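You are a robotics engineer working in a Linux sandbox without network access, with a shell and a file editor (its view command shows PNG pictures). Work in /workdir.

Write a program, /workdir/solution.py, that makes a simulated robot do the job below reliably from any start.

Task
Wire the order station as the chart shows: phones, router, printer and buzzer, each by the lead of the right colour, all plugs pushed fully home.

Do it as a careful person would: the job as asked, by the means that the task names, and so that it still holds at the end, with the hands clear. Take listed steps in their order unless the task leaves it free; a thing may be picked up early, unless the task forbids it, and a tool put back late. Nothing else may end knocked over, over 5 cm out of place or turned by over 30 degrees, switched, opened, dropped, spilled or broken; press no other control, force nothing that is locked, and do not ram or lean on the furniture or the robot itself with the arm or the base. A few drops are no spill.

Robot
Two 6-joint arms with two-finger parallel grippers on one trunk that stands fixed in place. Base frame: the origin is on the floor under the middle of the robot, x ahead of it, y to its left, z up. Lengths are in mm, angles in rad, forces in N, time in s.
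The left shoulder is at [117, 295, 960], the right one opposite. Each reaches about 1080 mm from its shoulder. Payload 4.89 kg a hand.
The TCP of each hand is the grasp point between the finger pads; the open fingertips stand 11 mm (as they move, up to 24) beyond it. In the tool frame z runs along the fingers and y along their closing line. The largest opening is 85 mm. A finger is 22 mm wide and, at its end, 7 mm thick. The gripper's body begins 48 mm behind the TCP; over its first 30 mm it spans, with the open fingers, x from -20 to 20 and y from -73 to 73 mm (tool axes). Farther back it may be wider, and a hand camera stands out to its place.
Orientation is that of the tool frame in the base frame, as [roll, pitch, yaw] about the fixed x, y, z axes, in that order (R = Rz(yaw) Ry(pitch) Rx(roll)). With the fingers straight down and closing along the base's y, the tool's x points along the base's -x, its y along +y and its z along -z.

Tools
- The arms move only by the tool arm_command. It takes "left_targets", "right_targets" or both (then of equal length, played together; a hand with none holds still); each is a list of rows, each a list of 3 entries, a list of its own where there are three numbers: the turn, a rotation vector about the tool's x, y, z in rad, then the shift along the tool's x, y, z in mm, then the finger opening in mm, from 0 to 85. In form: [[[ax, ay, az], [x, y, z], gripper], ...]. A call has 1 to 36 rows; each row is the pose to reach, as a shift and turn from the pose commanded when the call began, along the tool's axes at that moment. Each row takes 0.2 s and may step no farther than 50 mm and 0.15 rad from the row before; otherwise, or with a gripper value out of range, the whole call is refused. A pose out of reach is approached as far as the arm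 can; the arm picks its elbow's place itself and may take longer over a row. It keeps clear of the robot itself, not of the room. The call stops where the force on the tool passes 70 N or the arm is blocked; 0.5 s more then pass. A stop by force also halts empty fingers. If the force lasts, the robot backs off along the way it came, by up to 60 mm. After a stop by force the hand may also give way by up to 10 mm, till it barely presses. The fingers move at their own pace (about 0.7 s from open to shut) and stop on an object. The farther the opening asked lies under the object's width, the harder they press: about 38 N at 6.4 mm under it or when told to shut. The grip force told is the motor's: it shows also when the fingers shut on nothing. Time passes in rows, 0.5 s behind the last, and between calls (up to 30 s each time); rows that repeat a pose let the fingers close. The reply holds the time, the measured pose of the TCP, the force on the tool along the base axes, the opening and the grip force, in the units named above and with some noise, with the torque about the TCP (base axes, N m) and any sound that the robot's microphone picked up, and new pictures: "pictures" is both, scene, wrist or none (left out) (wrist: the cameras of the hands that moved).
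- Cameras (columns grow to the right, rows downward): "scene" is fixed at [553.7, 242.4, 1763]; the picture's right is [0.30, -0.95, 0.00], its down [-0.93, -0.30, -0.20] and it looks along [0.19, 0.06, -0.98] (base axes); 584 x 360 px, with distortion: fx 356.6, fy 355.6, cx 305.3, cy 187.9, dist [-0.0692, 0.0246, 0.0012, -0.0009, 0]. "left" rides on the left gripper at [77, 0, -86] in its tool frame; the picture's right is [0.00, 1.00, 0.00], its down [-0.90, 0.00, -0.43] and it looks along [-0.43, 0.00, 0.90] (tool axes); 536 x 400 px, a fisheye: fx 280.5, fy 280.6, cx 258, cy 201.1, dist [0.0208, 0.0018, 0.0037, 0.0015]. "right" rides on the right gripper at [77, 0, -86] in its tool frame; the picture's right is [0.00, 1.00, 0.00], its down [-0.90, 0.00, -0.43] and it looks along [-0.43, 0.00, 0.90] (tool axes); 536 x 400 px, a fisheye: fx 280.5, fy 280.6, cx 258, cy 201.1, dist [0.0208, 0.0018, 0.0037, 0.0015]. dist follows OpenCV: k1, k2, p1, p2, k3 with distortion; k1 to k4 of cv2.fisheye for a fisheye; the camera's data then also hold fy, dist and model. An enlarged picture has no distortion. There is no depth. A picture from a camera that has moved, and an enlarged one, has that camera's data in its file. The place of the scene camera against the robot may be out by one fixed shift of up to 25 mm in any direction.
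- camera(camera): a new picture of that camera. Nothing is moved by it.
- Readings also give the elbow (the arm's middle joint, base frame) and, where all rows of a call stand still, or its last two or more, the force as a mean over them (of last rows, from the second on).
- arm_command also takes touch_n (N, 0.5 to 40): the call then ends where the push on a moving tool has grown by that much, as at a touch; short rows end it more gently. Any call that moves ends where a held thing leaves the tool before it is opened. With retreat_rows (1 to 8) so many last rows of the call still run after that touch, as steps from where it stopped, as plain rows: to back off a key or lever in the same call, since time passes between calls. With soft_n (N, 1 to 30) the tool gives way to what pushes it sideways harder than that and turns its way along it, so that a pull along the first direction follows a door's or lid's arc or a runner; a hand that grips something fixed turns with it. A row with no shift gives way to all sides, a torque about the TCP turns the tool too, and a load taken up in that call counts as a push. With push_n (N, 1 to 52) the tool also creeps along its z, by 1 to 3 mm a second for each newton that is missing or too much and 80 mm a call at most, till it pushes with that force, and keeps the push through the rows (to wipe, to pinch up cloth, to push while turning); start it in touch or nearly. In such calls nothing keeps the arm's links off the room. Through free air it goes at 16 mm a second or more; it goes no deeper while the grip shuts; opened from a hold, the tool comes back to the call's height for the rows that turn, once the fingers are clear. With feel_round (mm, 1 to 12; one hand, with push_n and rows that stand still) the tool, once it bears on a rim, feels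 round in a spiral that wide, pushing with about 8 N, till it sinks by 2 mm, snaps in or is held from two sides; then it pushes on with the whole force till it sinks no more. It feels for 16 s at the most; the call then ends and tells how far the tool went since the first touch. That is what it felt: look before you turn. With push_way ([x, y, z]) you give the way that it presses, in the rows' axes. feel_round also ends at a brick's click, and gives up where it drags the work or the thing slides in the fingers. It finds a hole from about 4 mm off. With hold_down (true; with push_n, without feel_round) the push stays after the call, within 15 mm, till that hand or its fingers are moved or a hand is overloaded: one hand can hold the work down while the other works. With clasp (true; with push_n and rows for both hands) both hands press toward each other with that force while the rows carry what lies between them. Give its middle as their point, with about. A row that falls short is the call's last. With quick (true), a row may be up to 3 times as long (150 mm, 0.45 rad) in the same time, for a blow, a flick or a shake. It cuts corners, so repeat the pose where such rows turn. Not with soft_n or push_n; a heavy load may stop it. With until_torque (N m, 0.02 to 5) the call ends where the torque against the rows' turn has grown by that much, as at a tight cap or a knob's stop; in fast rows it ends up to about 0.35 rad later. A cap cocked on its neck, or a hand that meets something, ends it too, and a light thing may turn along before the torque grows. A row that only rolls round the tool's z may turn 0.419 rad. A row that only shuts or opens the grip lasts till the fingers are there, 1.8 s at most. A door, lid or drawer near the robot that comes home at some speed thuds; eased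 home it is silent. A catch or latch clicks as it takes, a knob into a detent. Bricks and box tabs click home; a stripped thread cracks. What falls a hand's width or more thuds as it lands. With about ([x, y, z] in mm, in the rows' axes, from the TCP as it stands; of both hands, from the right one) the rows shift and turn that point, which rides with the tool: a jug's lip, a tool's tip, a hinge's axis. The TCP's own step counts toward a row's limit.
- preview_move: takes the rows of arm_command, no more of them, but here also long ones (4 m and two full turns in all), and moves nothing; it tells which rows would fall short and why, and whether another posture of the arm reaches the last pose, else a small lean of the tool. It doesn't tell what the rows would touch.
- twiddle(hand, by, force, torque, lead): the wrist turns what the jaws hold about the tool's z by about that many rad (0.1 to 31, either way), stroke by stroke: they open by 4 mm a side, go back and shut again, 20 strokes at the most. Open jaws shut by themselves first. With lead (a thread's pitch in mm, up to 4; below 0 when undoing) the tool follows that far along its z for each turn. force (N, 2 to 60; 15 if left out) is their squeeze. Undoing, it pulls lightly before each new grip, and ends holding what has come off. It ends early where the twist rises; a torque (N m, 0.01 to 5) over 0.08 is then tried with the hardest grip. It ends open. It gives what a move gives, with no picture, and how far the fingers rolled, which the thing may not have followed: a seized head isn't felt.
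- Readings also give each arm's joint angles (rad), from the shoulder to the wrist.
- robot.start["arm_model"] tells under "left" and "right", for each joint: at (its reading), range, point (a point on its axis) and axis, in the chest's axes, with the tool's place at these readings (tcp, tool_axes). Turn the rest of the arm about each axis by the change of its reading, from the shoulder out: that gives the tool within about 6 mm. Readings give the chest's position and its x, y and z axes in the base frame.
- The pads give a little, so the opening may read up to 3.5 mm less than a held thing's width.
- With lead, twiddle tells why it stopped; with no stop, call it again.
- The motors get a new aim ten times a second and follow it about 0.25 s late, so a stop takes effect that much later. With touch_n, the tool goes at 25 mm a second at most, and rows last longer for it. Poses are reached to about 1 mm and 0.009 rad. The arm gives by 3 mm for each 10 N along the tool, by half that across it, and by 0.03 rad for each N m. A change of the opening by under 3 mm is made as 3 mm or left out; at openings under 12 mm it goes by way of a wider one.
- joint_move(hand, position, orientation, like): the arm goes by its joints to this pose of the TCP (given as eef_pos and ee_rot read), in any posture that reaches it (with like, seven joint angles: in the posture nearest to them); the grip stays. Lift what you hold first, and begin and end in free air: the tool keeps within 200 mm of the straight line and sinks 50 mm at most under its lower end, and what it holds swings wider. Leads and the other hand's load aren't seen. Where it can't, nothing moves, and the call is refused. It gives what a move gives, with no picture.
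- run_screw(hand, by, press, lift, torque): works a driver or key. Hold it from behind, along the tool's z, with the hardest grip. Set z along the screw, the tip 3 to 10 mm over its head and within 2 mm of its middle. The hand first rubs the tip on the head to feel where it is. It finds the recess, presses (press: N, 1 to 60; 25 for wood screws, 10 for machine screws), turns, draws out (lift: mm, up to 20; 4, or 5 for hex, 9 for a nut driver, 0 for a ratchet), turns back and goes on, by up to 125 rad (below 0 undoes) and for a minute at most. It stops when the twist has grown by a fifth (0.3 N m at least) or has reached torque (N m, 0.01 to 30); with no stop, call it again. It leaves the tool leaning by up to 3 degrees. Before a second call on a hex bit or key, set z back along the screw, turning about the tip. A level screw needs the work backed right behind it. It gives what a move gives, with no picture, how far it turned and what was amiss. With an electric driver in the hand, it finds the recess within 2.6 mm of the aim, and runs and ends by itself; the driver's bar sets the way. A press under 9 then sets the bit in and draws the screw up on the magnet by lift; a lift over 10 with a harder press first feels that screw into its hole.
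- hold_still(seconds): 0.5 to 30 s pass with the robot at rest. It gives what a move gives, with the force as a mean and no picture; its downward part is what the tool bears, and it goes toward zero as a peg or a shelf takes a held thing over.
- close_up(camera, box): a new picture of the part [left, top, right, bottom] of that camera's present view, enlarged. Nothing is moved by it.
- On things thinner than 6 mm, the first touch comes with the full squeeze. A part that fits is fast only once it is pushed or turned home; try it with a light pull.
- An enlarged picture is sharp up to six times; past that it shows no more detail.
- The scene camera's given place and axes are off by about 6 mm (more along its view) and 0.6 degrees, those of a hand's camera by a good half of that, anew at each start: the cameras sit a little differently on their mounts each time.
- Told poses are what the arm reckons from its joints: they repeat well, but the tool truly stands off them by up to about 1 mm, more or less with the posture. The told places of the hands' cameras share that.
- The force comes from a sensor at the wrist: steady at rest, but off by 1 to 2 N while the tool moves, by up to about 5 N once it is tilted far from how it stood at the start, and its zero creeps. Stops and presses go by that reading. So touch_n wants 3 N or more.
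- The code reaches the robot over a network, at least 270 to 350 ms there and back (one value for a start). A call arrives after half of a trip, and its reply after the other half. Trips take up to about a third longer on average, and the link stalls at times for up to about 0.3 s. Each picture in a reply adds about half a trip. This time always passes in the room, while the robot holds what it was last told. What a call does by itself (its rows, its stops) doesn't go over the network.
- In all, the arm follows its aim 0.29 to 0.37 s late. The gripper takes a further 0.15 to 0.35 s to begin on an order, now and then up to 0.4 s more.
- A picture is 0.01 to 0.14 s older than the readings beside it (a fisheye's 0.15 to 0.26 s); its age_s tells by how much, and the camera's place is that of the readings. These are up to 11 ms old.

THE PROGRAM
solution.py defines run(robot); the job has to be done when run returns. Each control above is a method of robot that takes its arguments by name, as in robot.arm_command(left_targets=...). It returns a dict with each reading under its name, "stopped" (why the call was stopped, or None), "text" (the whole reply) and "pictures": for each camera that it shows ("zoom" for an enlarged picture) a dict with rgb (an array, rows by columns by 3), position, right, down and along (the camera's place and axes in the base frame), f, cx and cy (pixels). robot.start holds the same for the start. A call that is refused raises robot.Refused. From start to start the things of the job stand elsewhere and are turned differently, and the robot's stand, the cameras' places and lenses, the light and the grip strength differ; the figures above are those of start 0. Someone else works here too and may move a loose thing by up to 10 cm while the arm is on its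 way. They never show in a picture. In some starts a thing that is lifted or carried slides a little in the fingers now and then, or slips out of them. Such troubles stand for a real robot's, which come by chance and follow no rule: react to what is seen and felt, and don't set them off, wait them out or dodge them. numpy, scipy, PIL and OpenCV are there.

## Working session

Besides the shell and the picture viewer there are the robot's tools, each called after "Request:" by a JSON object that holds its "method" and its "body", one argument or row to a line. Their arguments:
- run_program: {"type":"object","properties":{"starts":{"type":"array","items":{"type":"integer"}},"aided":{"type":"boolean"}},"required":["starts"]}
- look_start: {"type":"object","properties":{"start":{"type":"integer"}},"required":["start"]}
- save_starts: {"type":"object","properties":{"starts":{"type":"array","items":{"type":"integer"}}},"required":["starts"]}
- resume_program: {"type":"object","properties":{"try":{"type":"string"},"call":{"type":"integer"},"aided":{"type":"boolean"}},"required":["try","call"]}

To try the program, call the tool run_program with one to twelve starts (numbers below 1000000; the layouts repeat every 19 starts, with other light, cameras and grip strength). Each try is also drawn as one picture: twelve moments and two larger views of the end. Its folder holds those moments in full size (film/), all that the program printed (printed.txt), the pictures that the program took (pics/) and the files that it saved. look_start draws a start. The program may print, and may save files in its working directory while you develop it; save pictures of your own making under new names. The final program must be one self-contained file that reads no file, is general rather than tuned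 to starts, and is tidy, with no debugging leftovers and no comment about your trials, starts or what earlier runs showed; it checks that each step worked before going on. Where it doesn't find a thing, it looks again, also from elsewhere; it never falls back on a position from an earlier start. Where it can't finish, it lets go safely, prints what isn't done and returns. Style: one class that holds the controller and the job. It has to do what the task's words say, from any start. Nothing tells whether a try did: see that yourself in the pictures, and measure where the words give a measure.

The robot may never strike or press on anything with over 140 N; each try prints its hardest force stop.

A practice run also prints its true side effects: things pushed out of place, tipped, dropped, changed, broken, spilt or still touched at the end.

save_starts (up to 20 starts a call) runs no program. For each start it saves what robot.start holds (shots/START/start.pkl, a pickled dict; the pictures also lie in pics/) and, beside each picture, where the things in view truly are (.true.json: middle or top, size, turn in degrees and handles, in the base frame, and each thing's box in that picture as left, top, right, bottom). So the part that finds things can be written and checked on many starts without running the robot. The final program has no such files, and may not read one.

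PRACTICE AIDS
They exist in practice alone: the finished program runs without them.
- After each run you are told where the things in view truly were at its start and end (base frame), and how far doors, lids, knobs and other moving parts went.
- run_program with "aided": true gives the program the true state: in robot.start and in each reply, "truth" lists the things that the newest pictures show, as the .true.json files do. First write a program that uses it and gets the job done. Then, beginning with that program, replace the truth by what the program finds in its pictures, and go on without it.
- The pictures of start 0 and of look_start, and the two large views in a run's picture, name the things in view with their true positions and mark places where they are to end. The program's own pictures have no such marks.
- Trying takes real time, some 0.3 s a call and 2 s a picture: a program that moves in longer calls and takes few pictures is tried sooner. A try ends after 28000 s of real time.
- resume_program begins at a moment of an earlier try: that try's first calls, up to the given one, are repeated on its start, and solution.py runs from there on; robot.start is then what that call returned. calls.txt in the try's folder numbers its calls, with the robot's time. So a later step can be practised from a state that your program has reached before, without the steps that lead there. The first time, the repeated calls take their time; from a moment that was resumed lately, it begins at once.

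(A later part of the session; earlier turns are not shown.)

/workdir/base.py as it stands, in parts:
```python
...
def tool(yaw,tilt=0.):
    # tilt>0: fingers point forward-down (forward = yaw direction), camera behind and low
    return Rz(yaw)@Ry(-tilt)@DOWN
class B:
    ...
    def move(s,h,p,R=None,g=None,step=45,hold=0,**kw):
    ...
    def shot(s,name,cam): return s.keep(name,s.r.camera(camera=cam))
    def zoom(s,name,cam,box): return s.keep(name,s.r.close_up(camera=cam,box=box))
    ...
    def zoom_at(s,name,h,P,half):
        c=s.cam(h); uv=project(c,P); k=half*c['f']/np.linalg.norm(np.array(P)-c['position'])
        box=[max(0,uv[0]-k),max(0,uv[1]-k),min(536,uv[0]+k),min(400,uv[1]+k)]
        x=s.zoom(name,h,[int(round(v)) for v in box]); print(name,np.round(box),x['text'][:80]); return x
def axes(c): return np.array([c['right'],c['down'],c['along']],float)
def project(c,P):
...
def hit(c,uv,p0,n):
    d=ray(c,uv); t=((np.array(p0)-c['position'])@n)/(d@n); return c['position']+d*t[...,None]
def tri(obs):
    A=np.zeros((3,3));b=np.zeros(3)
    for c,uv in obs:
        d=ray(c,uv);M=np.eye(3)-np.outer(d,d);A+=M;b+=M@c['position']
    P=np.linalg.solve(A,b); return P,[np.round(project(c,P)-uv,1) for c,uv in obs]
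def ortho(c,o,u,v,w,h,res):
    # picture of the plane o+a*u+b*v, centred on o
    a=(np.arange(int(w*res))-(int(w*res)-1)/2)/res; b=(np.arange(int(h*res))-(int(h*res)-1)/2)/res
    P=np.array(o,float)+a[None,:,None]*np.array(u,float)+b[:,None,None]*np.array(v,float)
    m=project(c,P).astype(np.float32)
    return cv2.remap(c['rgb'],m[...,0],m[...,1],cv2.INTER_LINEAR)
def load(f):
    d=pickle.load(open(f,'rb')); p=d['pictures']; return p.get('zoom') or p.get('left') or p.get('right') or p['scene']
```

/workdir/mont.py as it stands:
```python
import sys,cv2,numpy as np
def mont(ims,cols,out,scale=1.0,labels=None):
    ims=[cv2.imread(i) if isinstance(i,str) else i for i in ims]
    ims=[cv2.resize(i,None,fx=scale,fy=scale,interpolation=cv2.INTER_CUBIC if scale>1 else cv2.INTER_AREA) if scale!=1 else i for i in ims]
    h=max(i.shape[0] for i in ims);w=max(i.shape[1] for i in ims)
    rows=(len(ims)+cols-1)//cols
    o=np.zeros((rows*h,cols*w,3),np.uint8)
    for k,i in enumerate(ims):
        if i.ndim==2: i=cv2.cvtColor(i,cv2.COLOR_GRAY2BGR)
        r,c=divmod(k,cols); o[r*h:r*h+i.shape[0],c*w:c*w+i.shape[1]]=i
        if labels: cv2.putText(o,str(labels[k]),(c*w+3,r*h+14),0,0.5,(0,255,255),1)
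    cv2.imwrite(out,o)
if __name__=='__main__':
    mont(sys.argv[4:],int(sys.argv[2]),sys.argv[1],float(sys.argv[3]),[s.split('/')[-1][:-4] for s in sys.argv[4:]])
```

View /workdir/v/a.png

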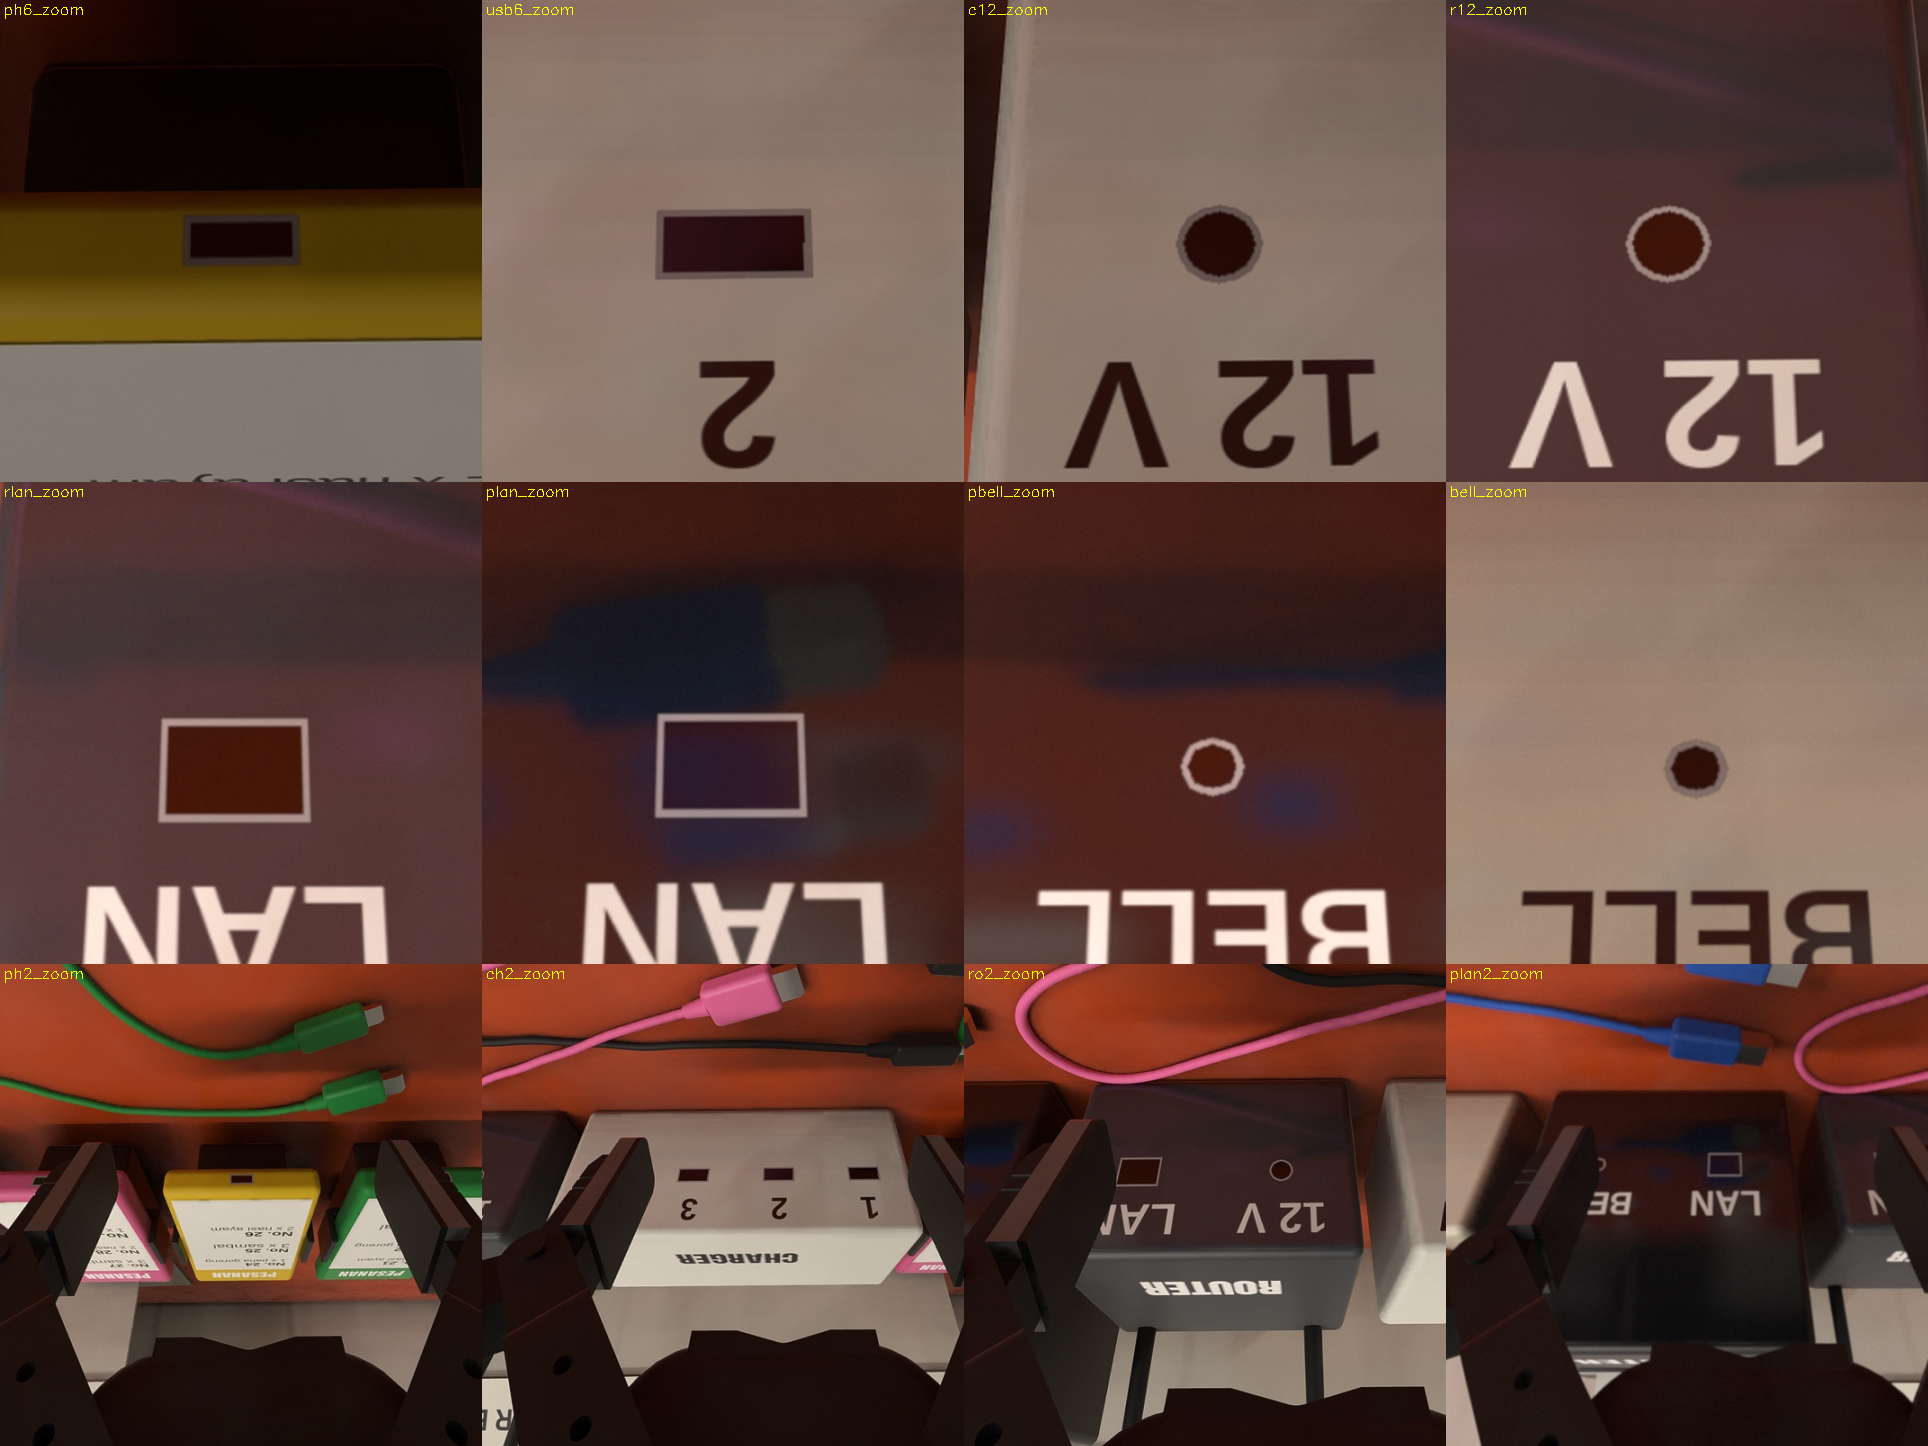

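View /workdir/v/b.png

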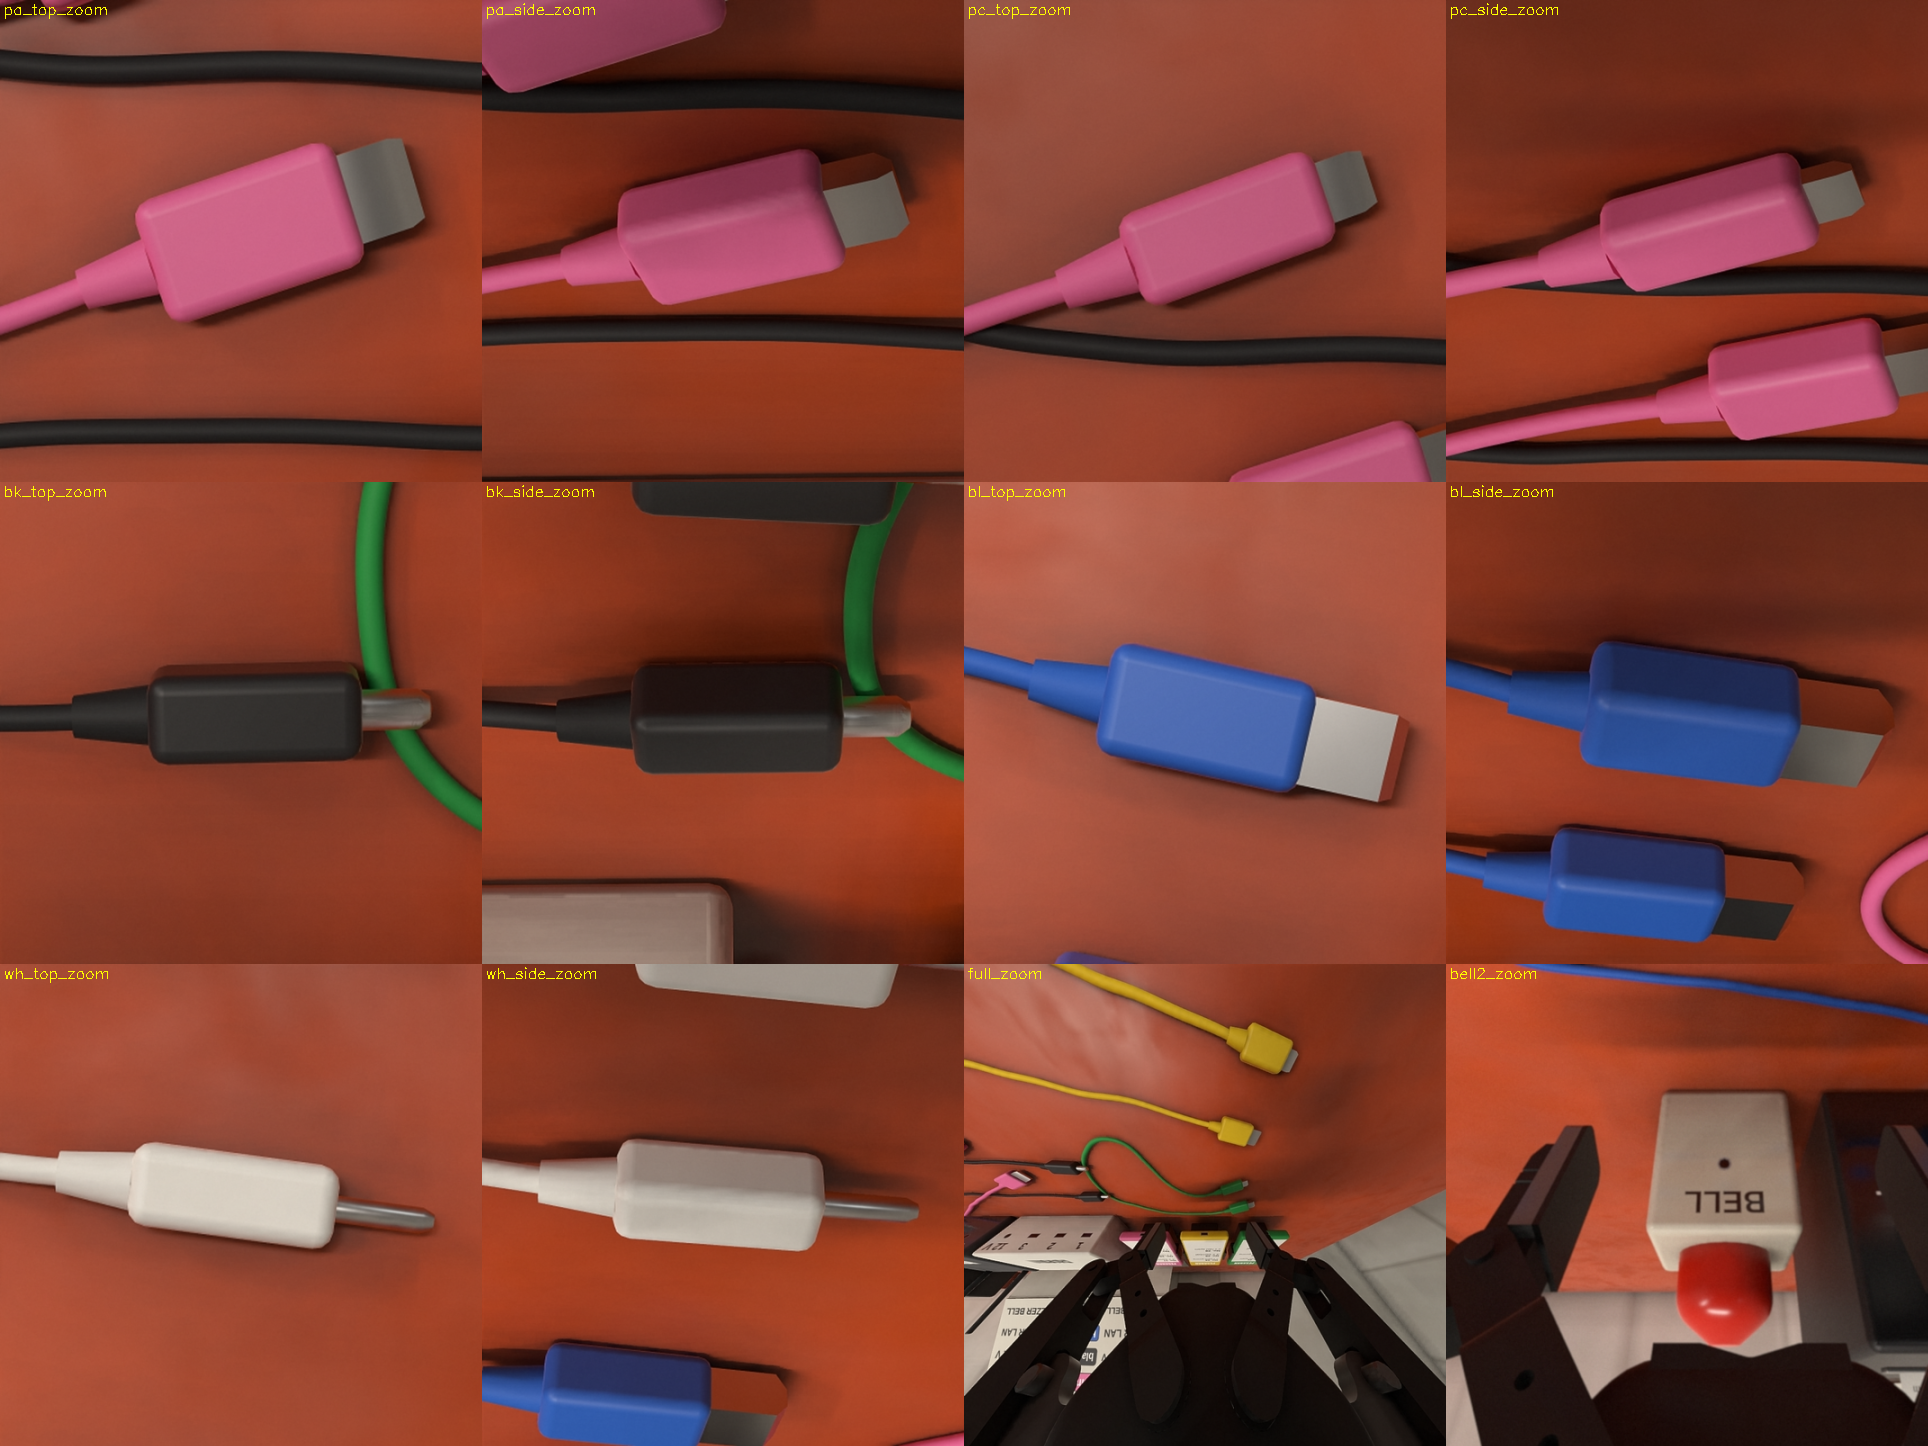

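```bash
cd /workdir; cat > t.py <<'E'
from base import *
from mont import mont
R='runs/003_start0/'
def grid(im,res,step=5):
    im=np.ascontiguousarray(im[...,::-1]); h,w=im.shape[:2]
    for k in range(-40,41):
        x=int(round((w-1)/2+k*res)); y=int(round((h-1)/2+k*res)); L=14 if k%10==0 else 9 if k%5==0 else 4
        cv2.line(im,(x,0),(x,L),(0,255,255),1); cv2.line(im,(0,y),(L,y),(0,255,255),1)
    return im
ims=[]
for n,P,yaw,hh in [('pa',[739,352],18,10),('pc',[701,335],20,9),('bk',[767,428],1,12),('bl',[731,105],-12,12),('wh',[679,123],-8,11)]:
    a=np.radians(yaw); u=[-np.sin(a),np.cos(a),0]; v=[np.cos(a),np.sin(a),0]
    ims.append(grid(ortho(load(R+n+'_top.pkl'),P+[740+hh/2],u,v,60,26,15),15))
    ims.append(grid(ortho(load(R+n+'_side.pkl'),P+[740+hh/2],u,v,60,26,15),15))
mont(ims,2,'v/a.png')
E
python3 t.py
```

```text
(no output)
```

View /workdir/v/a.png

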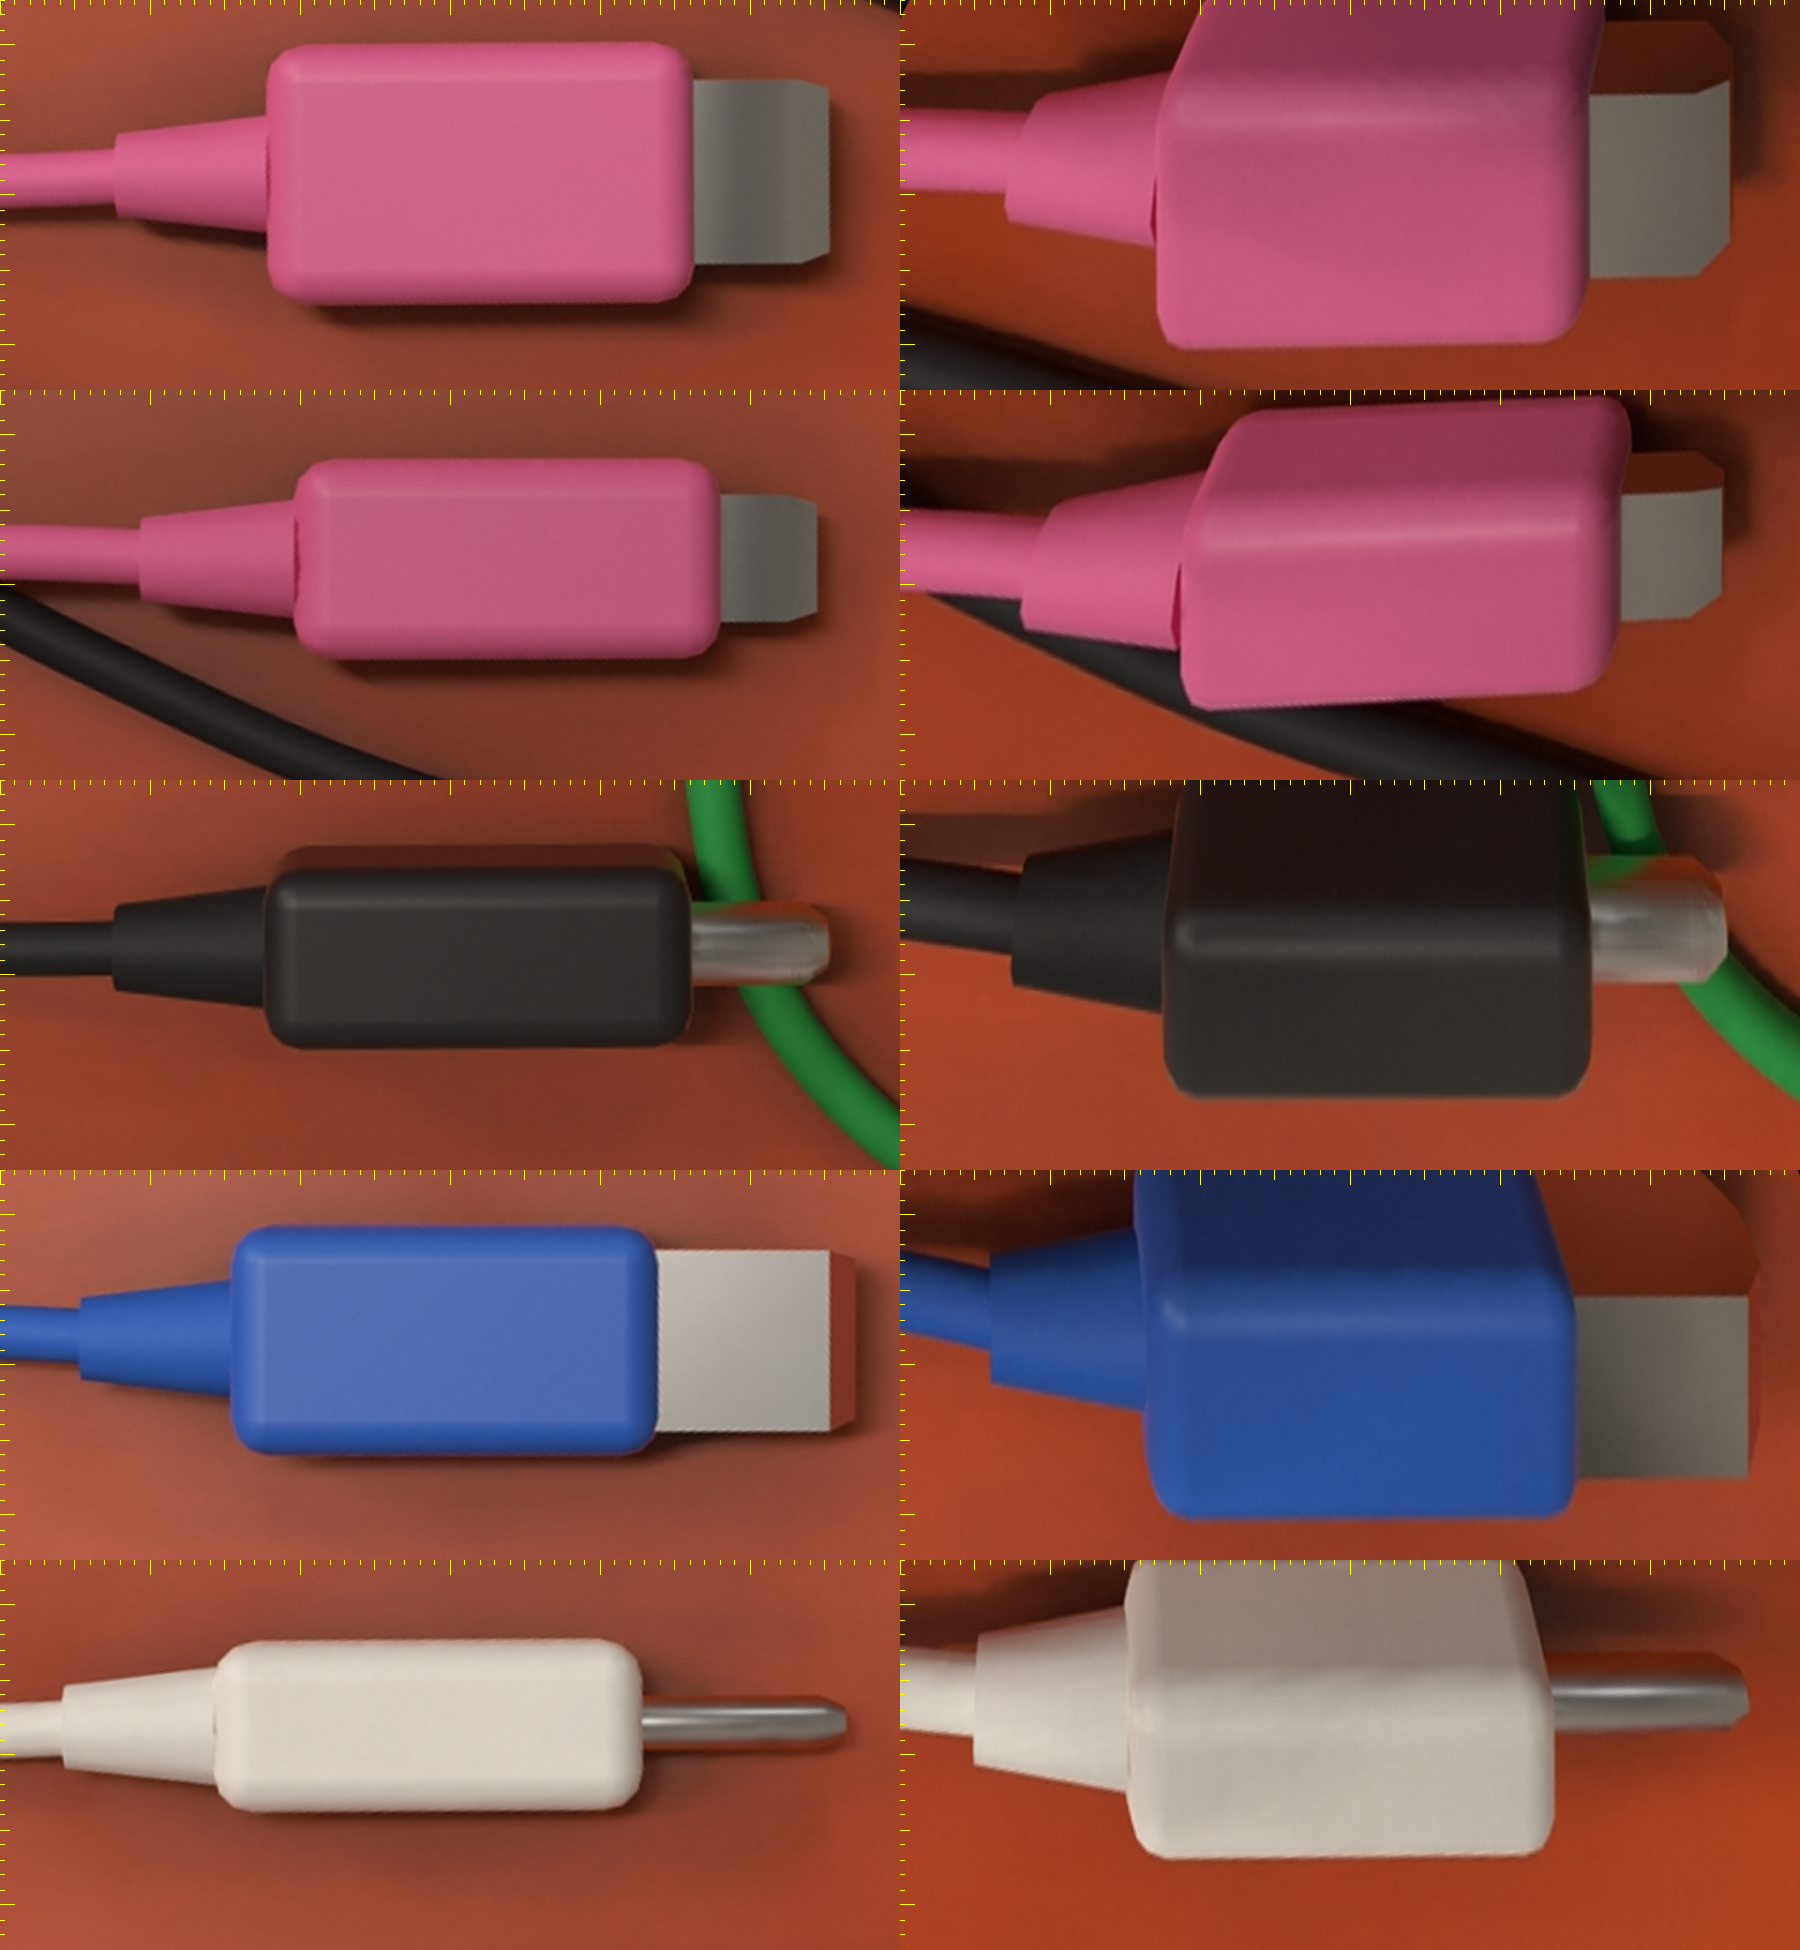

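```bash
cd /workdir; cat > t.py <<'E'
from base import *
from mont import mont
R='runs/003_start0/'
def grid(im,res,step=5):
    im=np.ascontiguousarray(im[...,::-1]); h,w=im.shape[:2]
    for k in range(-40,41):
        x=int(round((w-1)/2+k*res)); y=int(round((h-1)/2+k*res)); L=14 if k%10==0 else 9 if k%5==0 else 4
        cv2.line(im,(x,0),(x,L),(0,255,255),1); cv2.line(im,(0,y),(L,y),(0,255,255),1)
    return im
ims=[]
for n,uv,x in [('ph6',(241,240),815),('usb6',(252,244),815),('c12',(255,244),815),('r12',(222,244),815),('rlan',(234,287),819),('plan',(249,283),819),('pbell',(248,284),819),('bell',(250,286),819)]:
    c=load(R+n+'.pkl'); P=hit(c,np.array(uv)/0.9,[x,0,0],np.array([1.,0,0])); print(n,P.round(1))
    ims.append(grid(ortho(c,P+[0,0,5],[0,-1,0],[0,0,-1],30,30,15),15))
mont(ims,4,'v/a.png')
E
python3 t.py
```

```text
ph6 [815.  584.8 777.7]
usb6 [815.  367.  777.9]
c12 [815.  287.  778.1]
r12 [815.  223.9 778. ]
rlan [819.  179.7 780.3]
plan [819.  107.6 780.2]
pbell [819.   53.3 780.4]
bell [819.  -24.6 780.7]
```

View /workdir/v/a.png

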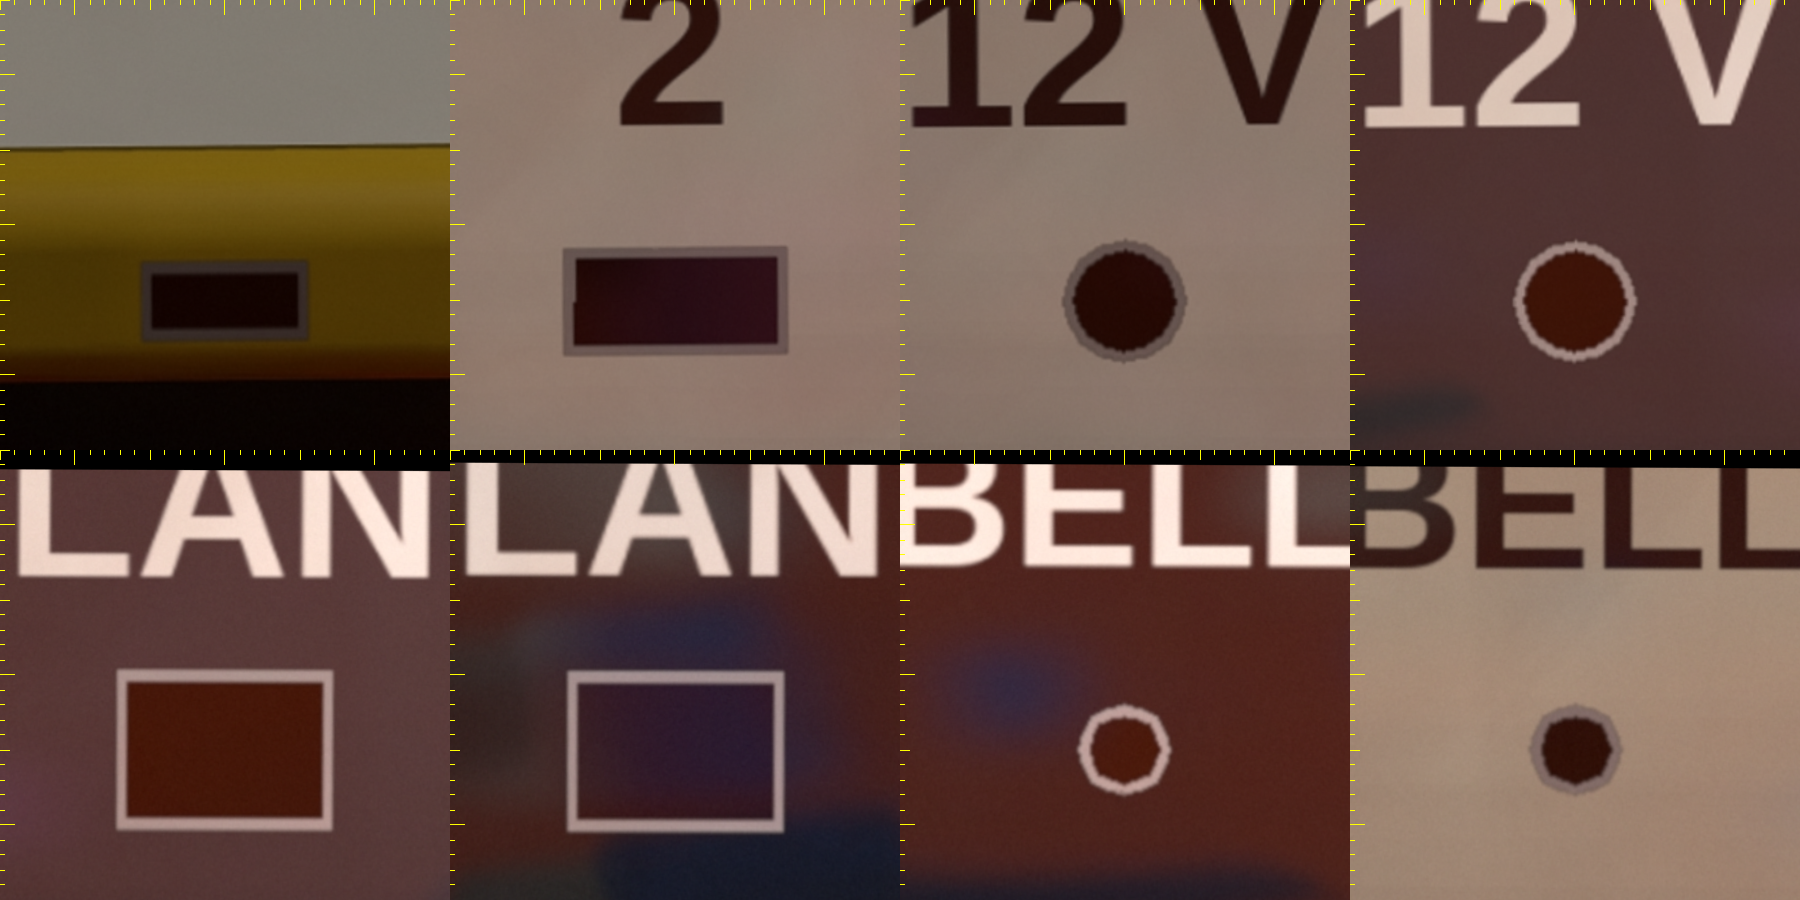

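```bash
cd /workdir; cat >> base.py <<'E'
HOLE=dict(C=(9.8,3.8),A=(13.6,5.9),D=(6.8,6.8),L=(13.1,9.1),J=(4.6,4.6))
def hole_template(kind,res):
    w,h=HOLE[kind]; ss=4
    a=(np.arange((2*int((w/2+0.8)*res)+1)*ss)+.5)/ss; a=(a-a.mean())/res
    b=(np.arange((2*int((h/2+0.8)*res)+1)*ss)+.5)/ss; b=(b-b.mean())/res
    if kind in 'DJ': d=np.hypot(a[None],b[:,None])-w/2
    else: d=np.maximum(abs(a[None])-w/2,abs(b[:,None])-h/2)
    f=lambda m: cv2.resize(m.astype(np.float32),(len(a)//ss,len(b)//ss),interpolation=cv2.INTER_AREA)
    rim=f((d>0)&(d<0.6)); ins=f((d<0)&(d>-0.6))
    return rim/rim.sum()-ins/ins.sum()
def find_hole(c,P,yaw,kind,win=14,res=10):
    u=np.array([np.sin(yaw),-np.cos(yaw),0]); v=np.array([0,0,-1.])
    w,h=HOLE[kind]; im=ortho(c,P,u,v,w+win+2,h+win+2,res).astype(np.float32)
    g=np.log(im[...,1]+im[...,2]+10)
    s=cv2.filter2D(g,-1,hole_template(kind,res)); H,W=s.shape; m=int(win*res/2)
    t=np.full_like(s,-9); t[H//2-m:H//2+m,W//2-m:W//2+m]=s[H//2-m:H//2+m,W//2-m:W//2+m]
    j,i=np.unravel_index(t.argmax(),t.shape); s=cv2.GaussianBlur(s,(0,0),1.0)
    sub=lambda a,b,c:np.clip(.5*(a-c)/(a-2*b+c-1e-9),-1,1)
    x=i+sub(*s[j,i-1:i+2]); y=j+sub(*s[j-1:j+2,i])
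    return P+u*(x-(W-1)/2)/res+v*(y-(H-1)/2)/res,float(s[j,i])
E
cat > solution.py <<'E'
import sys; sys.path.insert(0,'/workdir')
from base import *
def run(r):
    b=B(r); P=np.array([815,366.5,778.]); k=0
    for yaw,tilt,off in [(0,.15,[-45,0,25]),(0,.15,[-45,25,25]),(0,.15,[-45,-25,25]),(0.6,.15,[-40,-25,30]),(-0.6,.15,[-40,25,30]),(0,.55,[-40,0,20]),(0,-.15,[-60,0,30]),(0,.15,[-100,0,70]),(0,.15,[-45,0,25])]:
        b.move('left',P+off,tool(yaw,tilt),g=85); x=b.zoom_at(f'k{k}','left',P,22); k+=1
        print(find_hole(x['pictures']['zoom'],P,0,'A'))
    for g in (85,40,30,20,12,0):
        b.move('left',[690,545,790],tool(0,0),g=g,hold=5)
        b.shot(f'f{g}','left'); b.zoom(f'fz{g}','left',[188,170,328,310])
        x=b.move('left',[690,545,745],step=3,touch_n=4); print('touch',g,x['left_eef_pos'],x['left_opening'],x['left_force'],x['left_finger_force'])
        if g==85: print(x['text'])
        x=r.hold_still(seconds=0.5); b.last=x; print(x['left_eef_pos'],x['left_force'])
        b.move('left',[690,545,790])
    b.move('left',[600,500,1000],tool(0,0))
E
```

```text
(no output)
```

Request:
{"method": "run_program", "body": {
  "starts": [0]
}}

```text
start 0: the program ran to its end; ended at 79 s after 55 calls; force stops 0; side effects: none; picture: runs/004_start0/film.png
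truly, at the start (base frame, mm): green lead middle [765.0, 518.0, 742.0]; green plug middle [795.0, 638.0, 745.0], turned 24.0 degrees; green plug middle [755.0, 619.0, 744.0], turned 24.0 degrees; yellow lead middle [639.0, 493.0, 742.0]; yellow plug middle [691.0, 611.0, 745.0], turned -14.0 degrees; yellow plug middle [648.0, 621.0, 744.0], turned -14.0 degrees; pink lead middle [762.0, 224.0, 743.0]; pink plug middle [739.0, 352.0, 745.0], turned 18.0 degrees; pink plug middle [701.0, 335.0, 745.0], turned 20.0 degrees; black lead middle [739.0, 303.0, 743.0]; black plug middle [767.0, 428.0, 746.0], turned 1.0 degrees; black plug middle [723.0, 431.0, 746.0], turned -4.0 degrees; blue lead middle [725.0, -25.0, 742.0]; blue plug middle [774.0, 96.0, 746.0], turned -12.0 degrees; blue plug middle [731.0, 105.0, 746.0], turned -12.0 degrees; white lead middle [639.0, -2.0, 742.0]
truly, at the end (base frame, mm): green lead middle [765.0, 518.0, 742.0]; green plug middle [795.0, 638.0, 745.0], turned 24.0 degrees; green plug middle [755.0, 619.0, 744.0], turned 24.0 degrees; yellow lead middle [640.0, 494.0, 742.0]; yellow plug middle [694.0, 614.0, 745.0], turned -18.0 degrees; yellow plug middle [648.0, 621.0, 744.0], turned -14.0 degrees; pink lead middle [762.0, 224.0, 743.0]; pink plug middle [739.0, 352.0, 745.0], turned 18.0 degrees; pink plug middle [701.0, 335.0, 745.0], turned 20.0 degrees; black lead middle [739.0, 303.0, 743.0]; black plug middle [767.0, 428.0, 746.0], turned 1.0 degrees; black plug middle [723.0, 431.0, 746.0], turned -4.0 degrees; blue lead middle [725.0, -25.0, 742.0]; blue plug middle [774.0, 96.0, 746.0], turned -12.0 degrees; blue plug middle [731.0, 105.0, 746.0], turned -12.0 degrees; white lead middle [639.0, -2.0, 742.0]
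765.0] [0.1, -0.1, 0.7]
move left [690. 545. 790.] err [ 0.1  0.2 -0.9] [-0.002 -0.002 -0.002] F [0.1, 0.6, 0.0] open 40.3 None
move left [690. 545. 790.] err [ 0.   0.4 -0.2] [-0.006  0.002 -0.002] F [-0.3, 0.4, -0.5] open 30.4 None
move left [690. 545. 745.] err [-0.2  0.2 21.2] [-0.004  0.002 -0.002] F [0.1, 0.7, 1.7] open 30.4 stopped in row 10 (left hand): the force on the tool changed by as much as was asked; the commanded pose now lies on the row's line, as far along as the tool got
touch 30 [689.8, 545.2, 766.2] 30.4 [0.1, 0.7, 1.7] 0.0
[689.8, 545.3, 766.2] [-0.1, 0.5, 1.6]
move left [690. 545. 790.] err [-0.2  0.1 -0.5] [-0.002 -0.002  0.   ] F [0.3, -0.3, -0.4] open 30.4 None
move left [690. 545. 790.] err [-0.1  0.1 -0.4] [-0.006  0.    -0.002] F [0.5, -0.2, -0.4] open 20.3 None
move left [690. 545. 745.] err [ 0.5  0.1 18.6] [-0.004  0.002 -0.002] F [0.3, 0.3, 1.7] open 20.3 stopped in row 11 (left hand): the force on the tool changed by as much as was asked; the commanded pose now lies on the row's line, as far along as the tool got
touch 20 [690.5, 545.1, 763.6] 20.3 [0.3, 0.3, 1.7] 0.2
[690.5, 545.1, 763.7] [0.2, 0.1, 0.4]
move left [690. 545. 790.] err [-0.1 -0.1  0.2] [ 0.002 -0.006  0.   ] F [0.4, 0.5, -0.1] open 20.3 None
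move left [690. 545. 790.] err [-0.2 -0.1  0. ] [-0.002 -0.004 -0.002] F [0.3, 0.6, -0.4] open 12.4 None
move left [690. 545. 745.] err [-0.1  0.  18.5] [-0.002 -0.002 -0.002] F [0.2, 0.5, 0.8] open 12.4 stopped in row 11 (left hand): the force on the tool changed by as much as was asked; the commanded pose now lies on the row's line, as far along as the tool got
touch 12 [689.9, 545.0, 763.5] 12.4 [0.2, 0.5, 0.8] 0.0
[689.9, 545.0, 763.6] [0.4, 0.3, 0.2]
move left [690. 545. 790.] err [-0.2 -0.2 -0.3] [-0.    -0.002  0.   ] F [-0.7, 0.2, -0.4] open 12.4 None
move left [690. 545. 790.] err [-0.1 -0.3  0.1] [ 0.007 -0.    -0.002] F [-0.6, 0.3, -0.6] open 0.0 None
move left [690. 545. 745.] err [-0.1 -0.2 18.2] [ 0.005 -0.    -0.002] F [-0.1, 0.3, 1.1] open 0.0 stopped in row 11 (left hand): the force on the tool changed by as much as was asked; the commanded pose now lies on the row's line, as far along as the tool got
touch 0 [689.9, 544.8, 763.2] 0.0 [-0.1, 0.3, 1.1] 30.9
[689.9, 544.7, 763.3] [0.0, 0.5, 0.3]
move left [690. 545. 790.] err [-0.3 -0.2 -0.2] [ 0.003 -0.002  0.   ] F [0.0, -0.1, -0.1] open 0.0 None
move left [ 600.  500. 1000.] err [-0.7 -0.3 -0.6] [ 0.002 -0.003  0.004] F [0.0, 0.6, -1.2] open 0.0 None
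```

```bash
cd /workdir; R=runs/004_start0; grep -E "^\(|^touch" $R/printed.txt; cat > t.py <<'E'
from base import *
from scipy.optimize import least_squares
R='runs/004_start0/'
obs=[]
for k in range(9):
    d=pickle.load(open(R+f'k{k}.pkl','rb')); c=d['pictures']['zoom']
    if k==0: print(d.keys())
    P,s=find_hole(c,np.array([815,366.5,778.]),0,'A'); obs.append((c,project(c,P)))
print(tri(obs))
def res(x,full=False):
    o=[]
    for c,uv in obs:
        A=axes(c); c2=dict(c); c2['position']=c['position']+x[3:6]@A
        A2=Rot.from_rotvec(x[6:9]).as_matrix().T@A; c2['right'],c2['down'],c2['along']=A2
        o.append((project(c2,x[:3])-uv)/c['f']*np.linalg.norm(x[:3]-c['position']))
    if full: return np.round(o,2)
    return np.concatenate([np.ravel(o)/0.1,x[3:6]/3,x[6:9]/0.006])
s=least_squares(res,np.r_[815,366.5,778,np.zeros(6)]); print(s.x.round(4),res(s.x,True).T); print(np.sqrt(np.diag(np.linalg.inv(s.jac.T@s.jac))))
E
python3 t.py; python3 mont.py v/a.png 4 0.9 $R/f{85,30,12,0}_left.png $R/fz{40,30,12,0}_zoom.png
```

```text
(array([815.        , 367.10673792, 777.66785774]), 1.652793288230896)
(array([815.        , 366.52377754, 778.02161627]), 1.6681779623031616)
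(array([815.        , 367.63872854, 777.76359154]), 1.670949935913086)
(array([815.        , 367.55052847, 776.82836605]), 1.6876038312911987)
(array([815.        , 367.00532054, 778.11250747]), 1.6744465827941895)
(array([815.        , 366.76083363, 777.644259  ]), 1.2407575845718384)
(array([815.        , 367.14411302, 777.79006531]), 1.7302653789520264)
(array([815.        , 367.48650164, 777.80662864]), 1.7006025314331055)
(array([815.        , 367.30357696, 777.98666944]), 1.6586222648620605)
touch 85 [690.1, 545.0, 756.7] 85.1 [0.4, -0.3, 0.9] 0.0
touch 40 [689.8, 544.8, 764.9] 40.3 [0.3, -0.1, 1.1] 0.5
touch 30 [689.8, 545.2, 766.2] 30.4 [0.1, 0.7, 1.7] 0.0
touch 20 [690.5, 545.1, 763.6] 20.3 [0.3, 0.3, 1.7] 0.2
touch 12 [689.9, 545.0, 763.5] 12.4 [0.2, 0.5, 0.8] 0.0
touch 0 [689.9, 544.8, 763.2] 0.0 [-0.1, 0.3, 1.1] 30.9
dict_keys(['stopped', 'text', '6.27 times; it has an f, cx and cy of its own', 'pictures'])
(array([814.54270231, 367.12431355, 778.08697508]), [array([0.2, 0.8]), array([ 6.2, -2.6]), array([-4.8, -0.1]), array([-1.3,  7.5]), array([-1.8, -3.5]), array([4.2, 3.2]), array([-0.2, -1.5]), array([-3.2, -0.5]), array([-2.1, -2.3])])
[ 8.145544e+02  3.658820e+02  7.791453e+02 -2.407000e-01  1.814400e+00
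  1.954100e+00  1.100000e-03 -4.100000e-03  5.900000e-03] [[-0.05  0.03 -0.02  0.01  0.06  0.18  0.08 -0.02 -0.27]
 [ 0.06 -0.15 -0.15  0.12  0.09  0.15  0.14 -0.04 -0.22]]
[0.11464242 0.16732075 0.43379925 0.28147231 0.44960914 0.33626007
 0.00131858 0.00144009 0.00178856]
```

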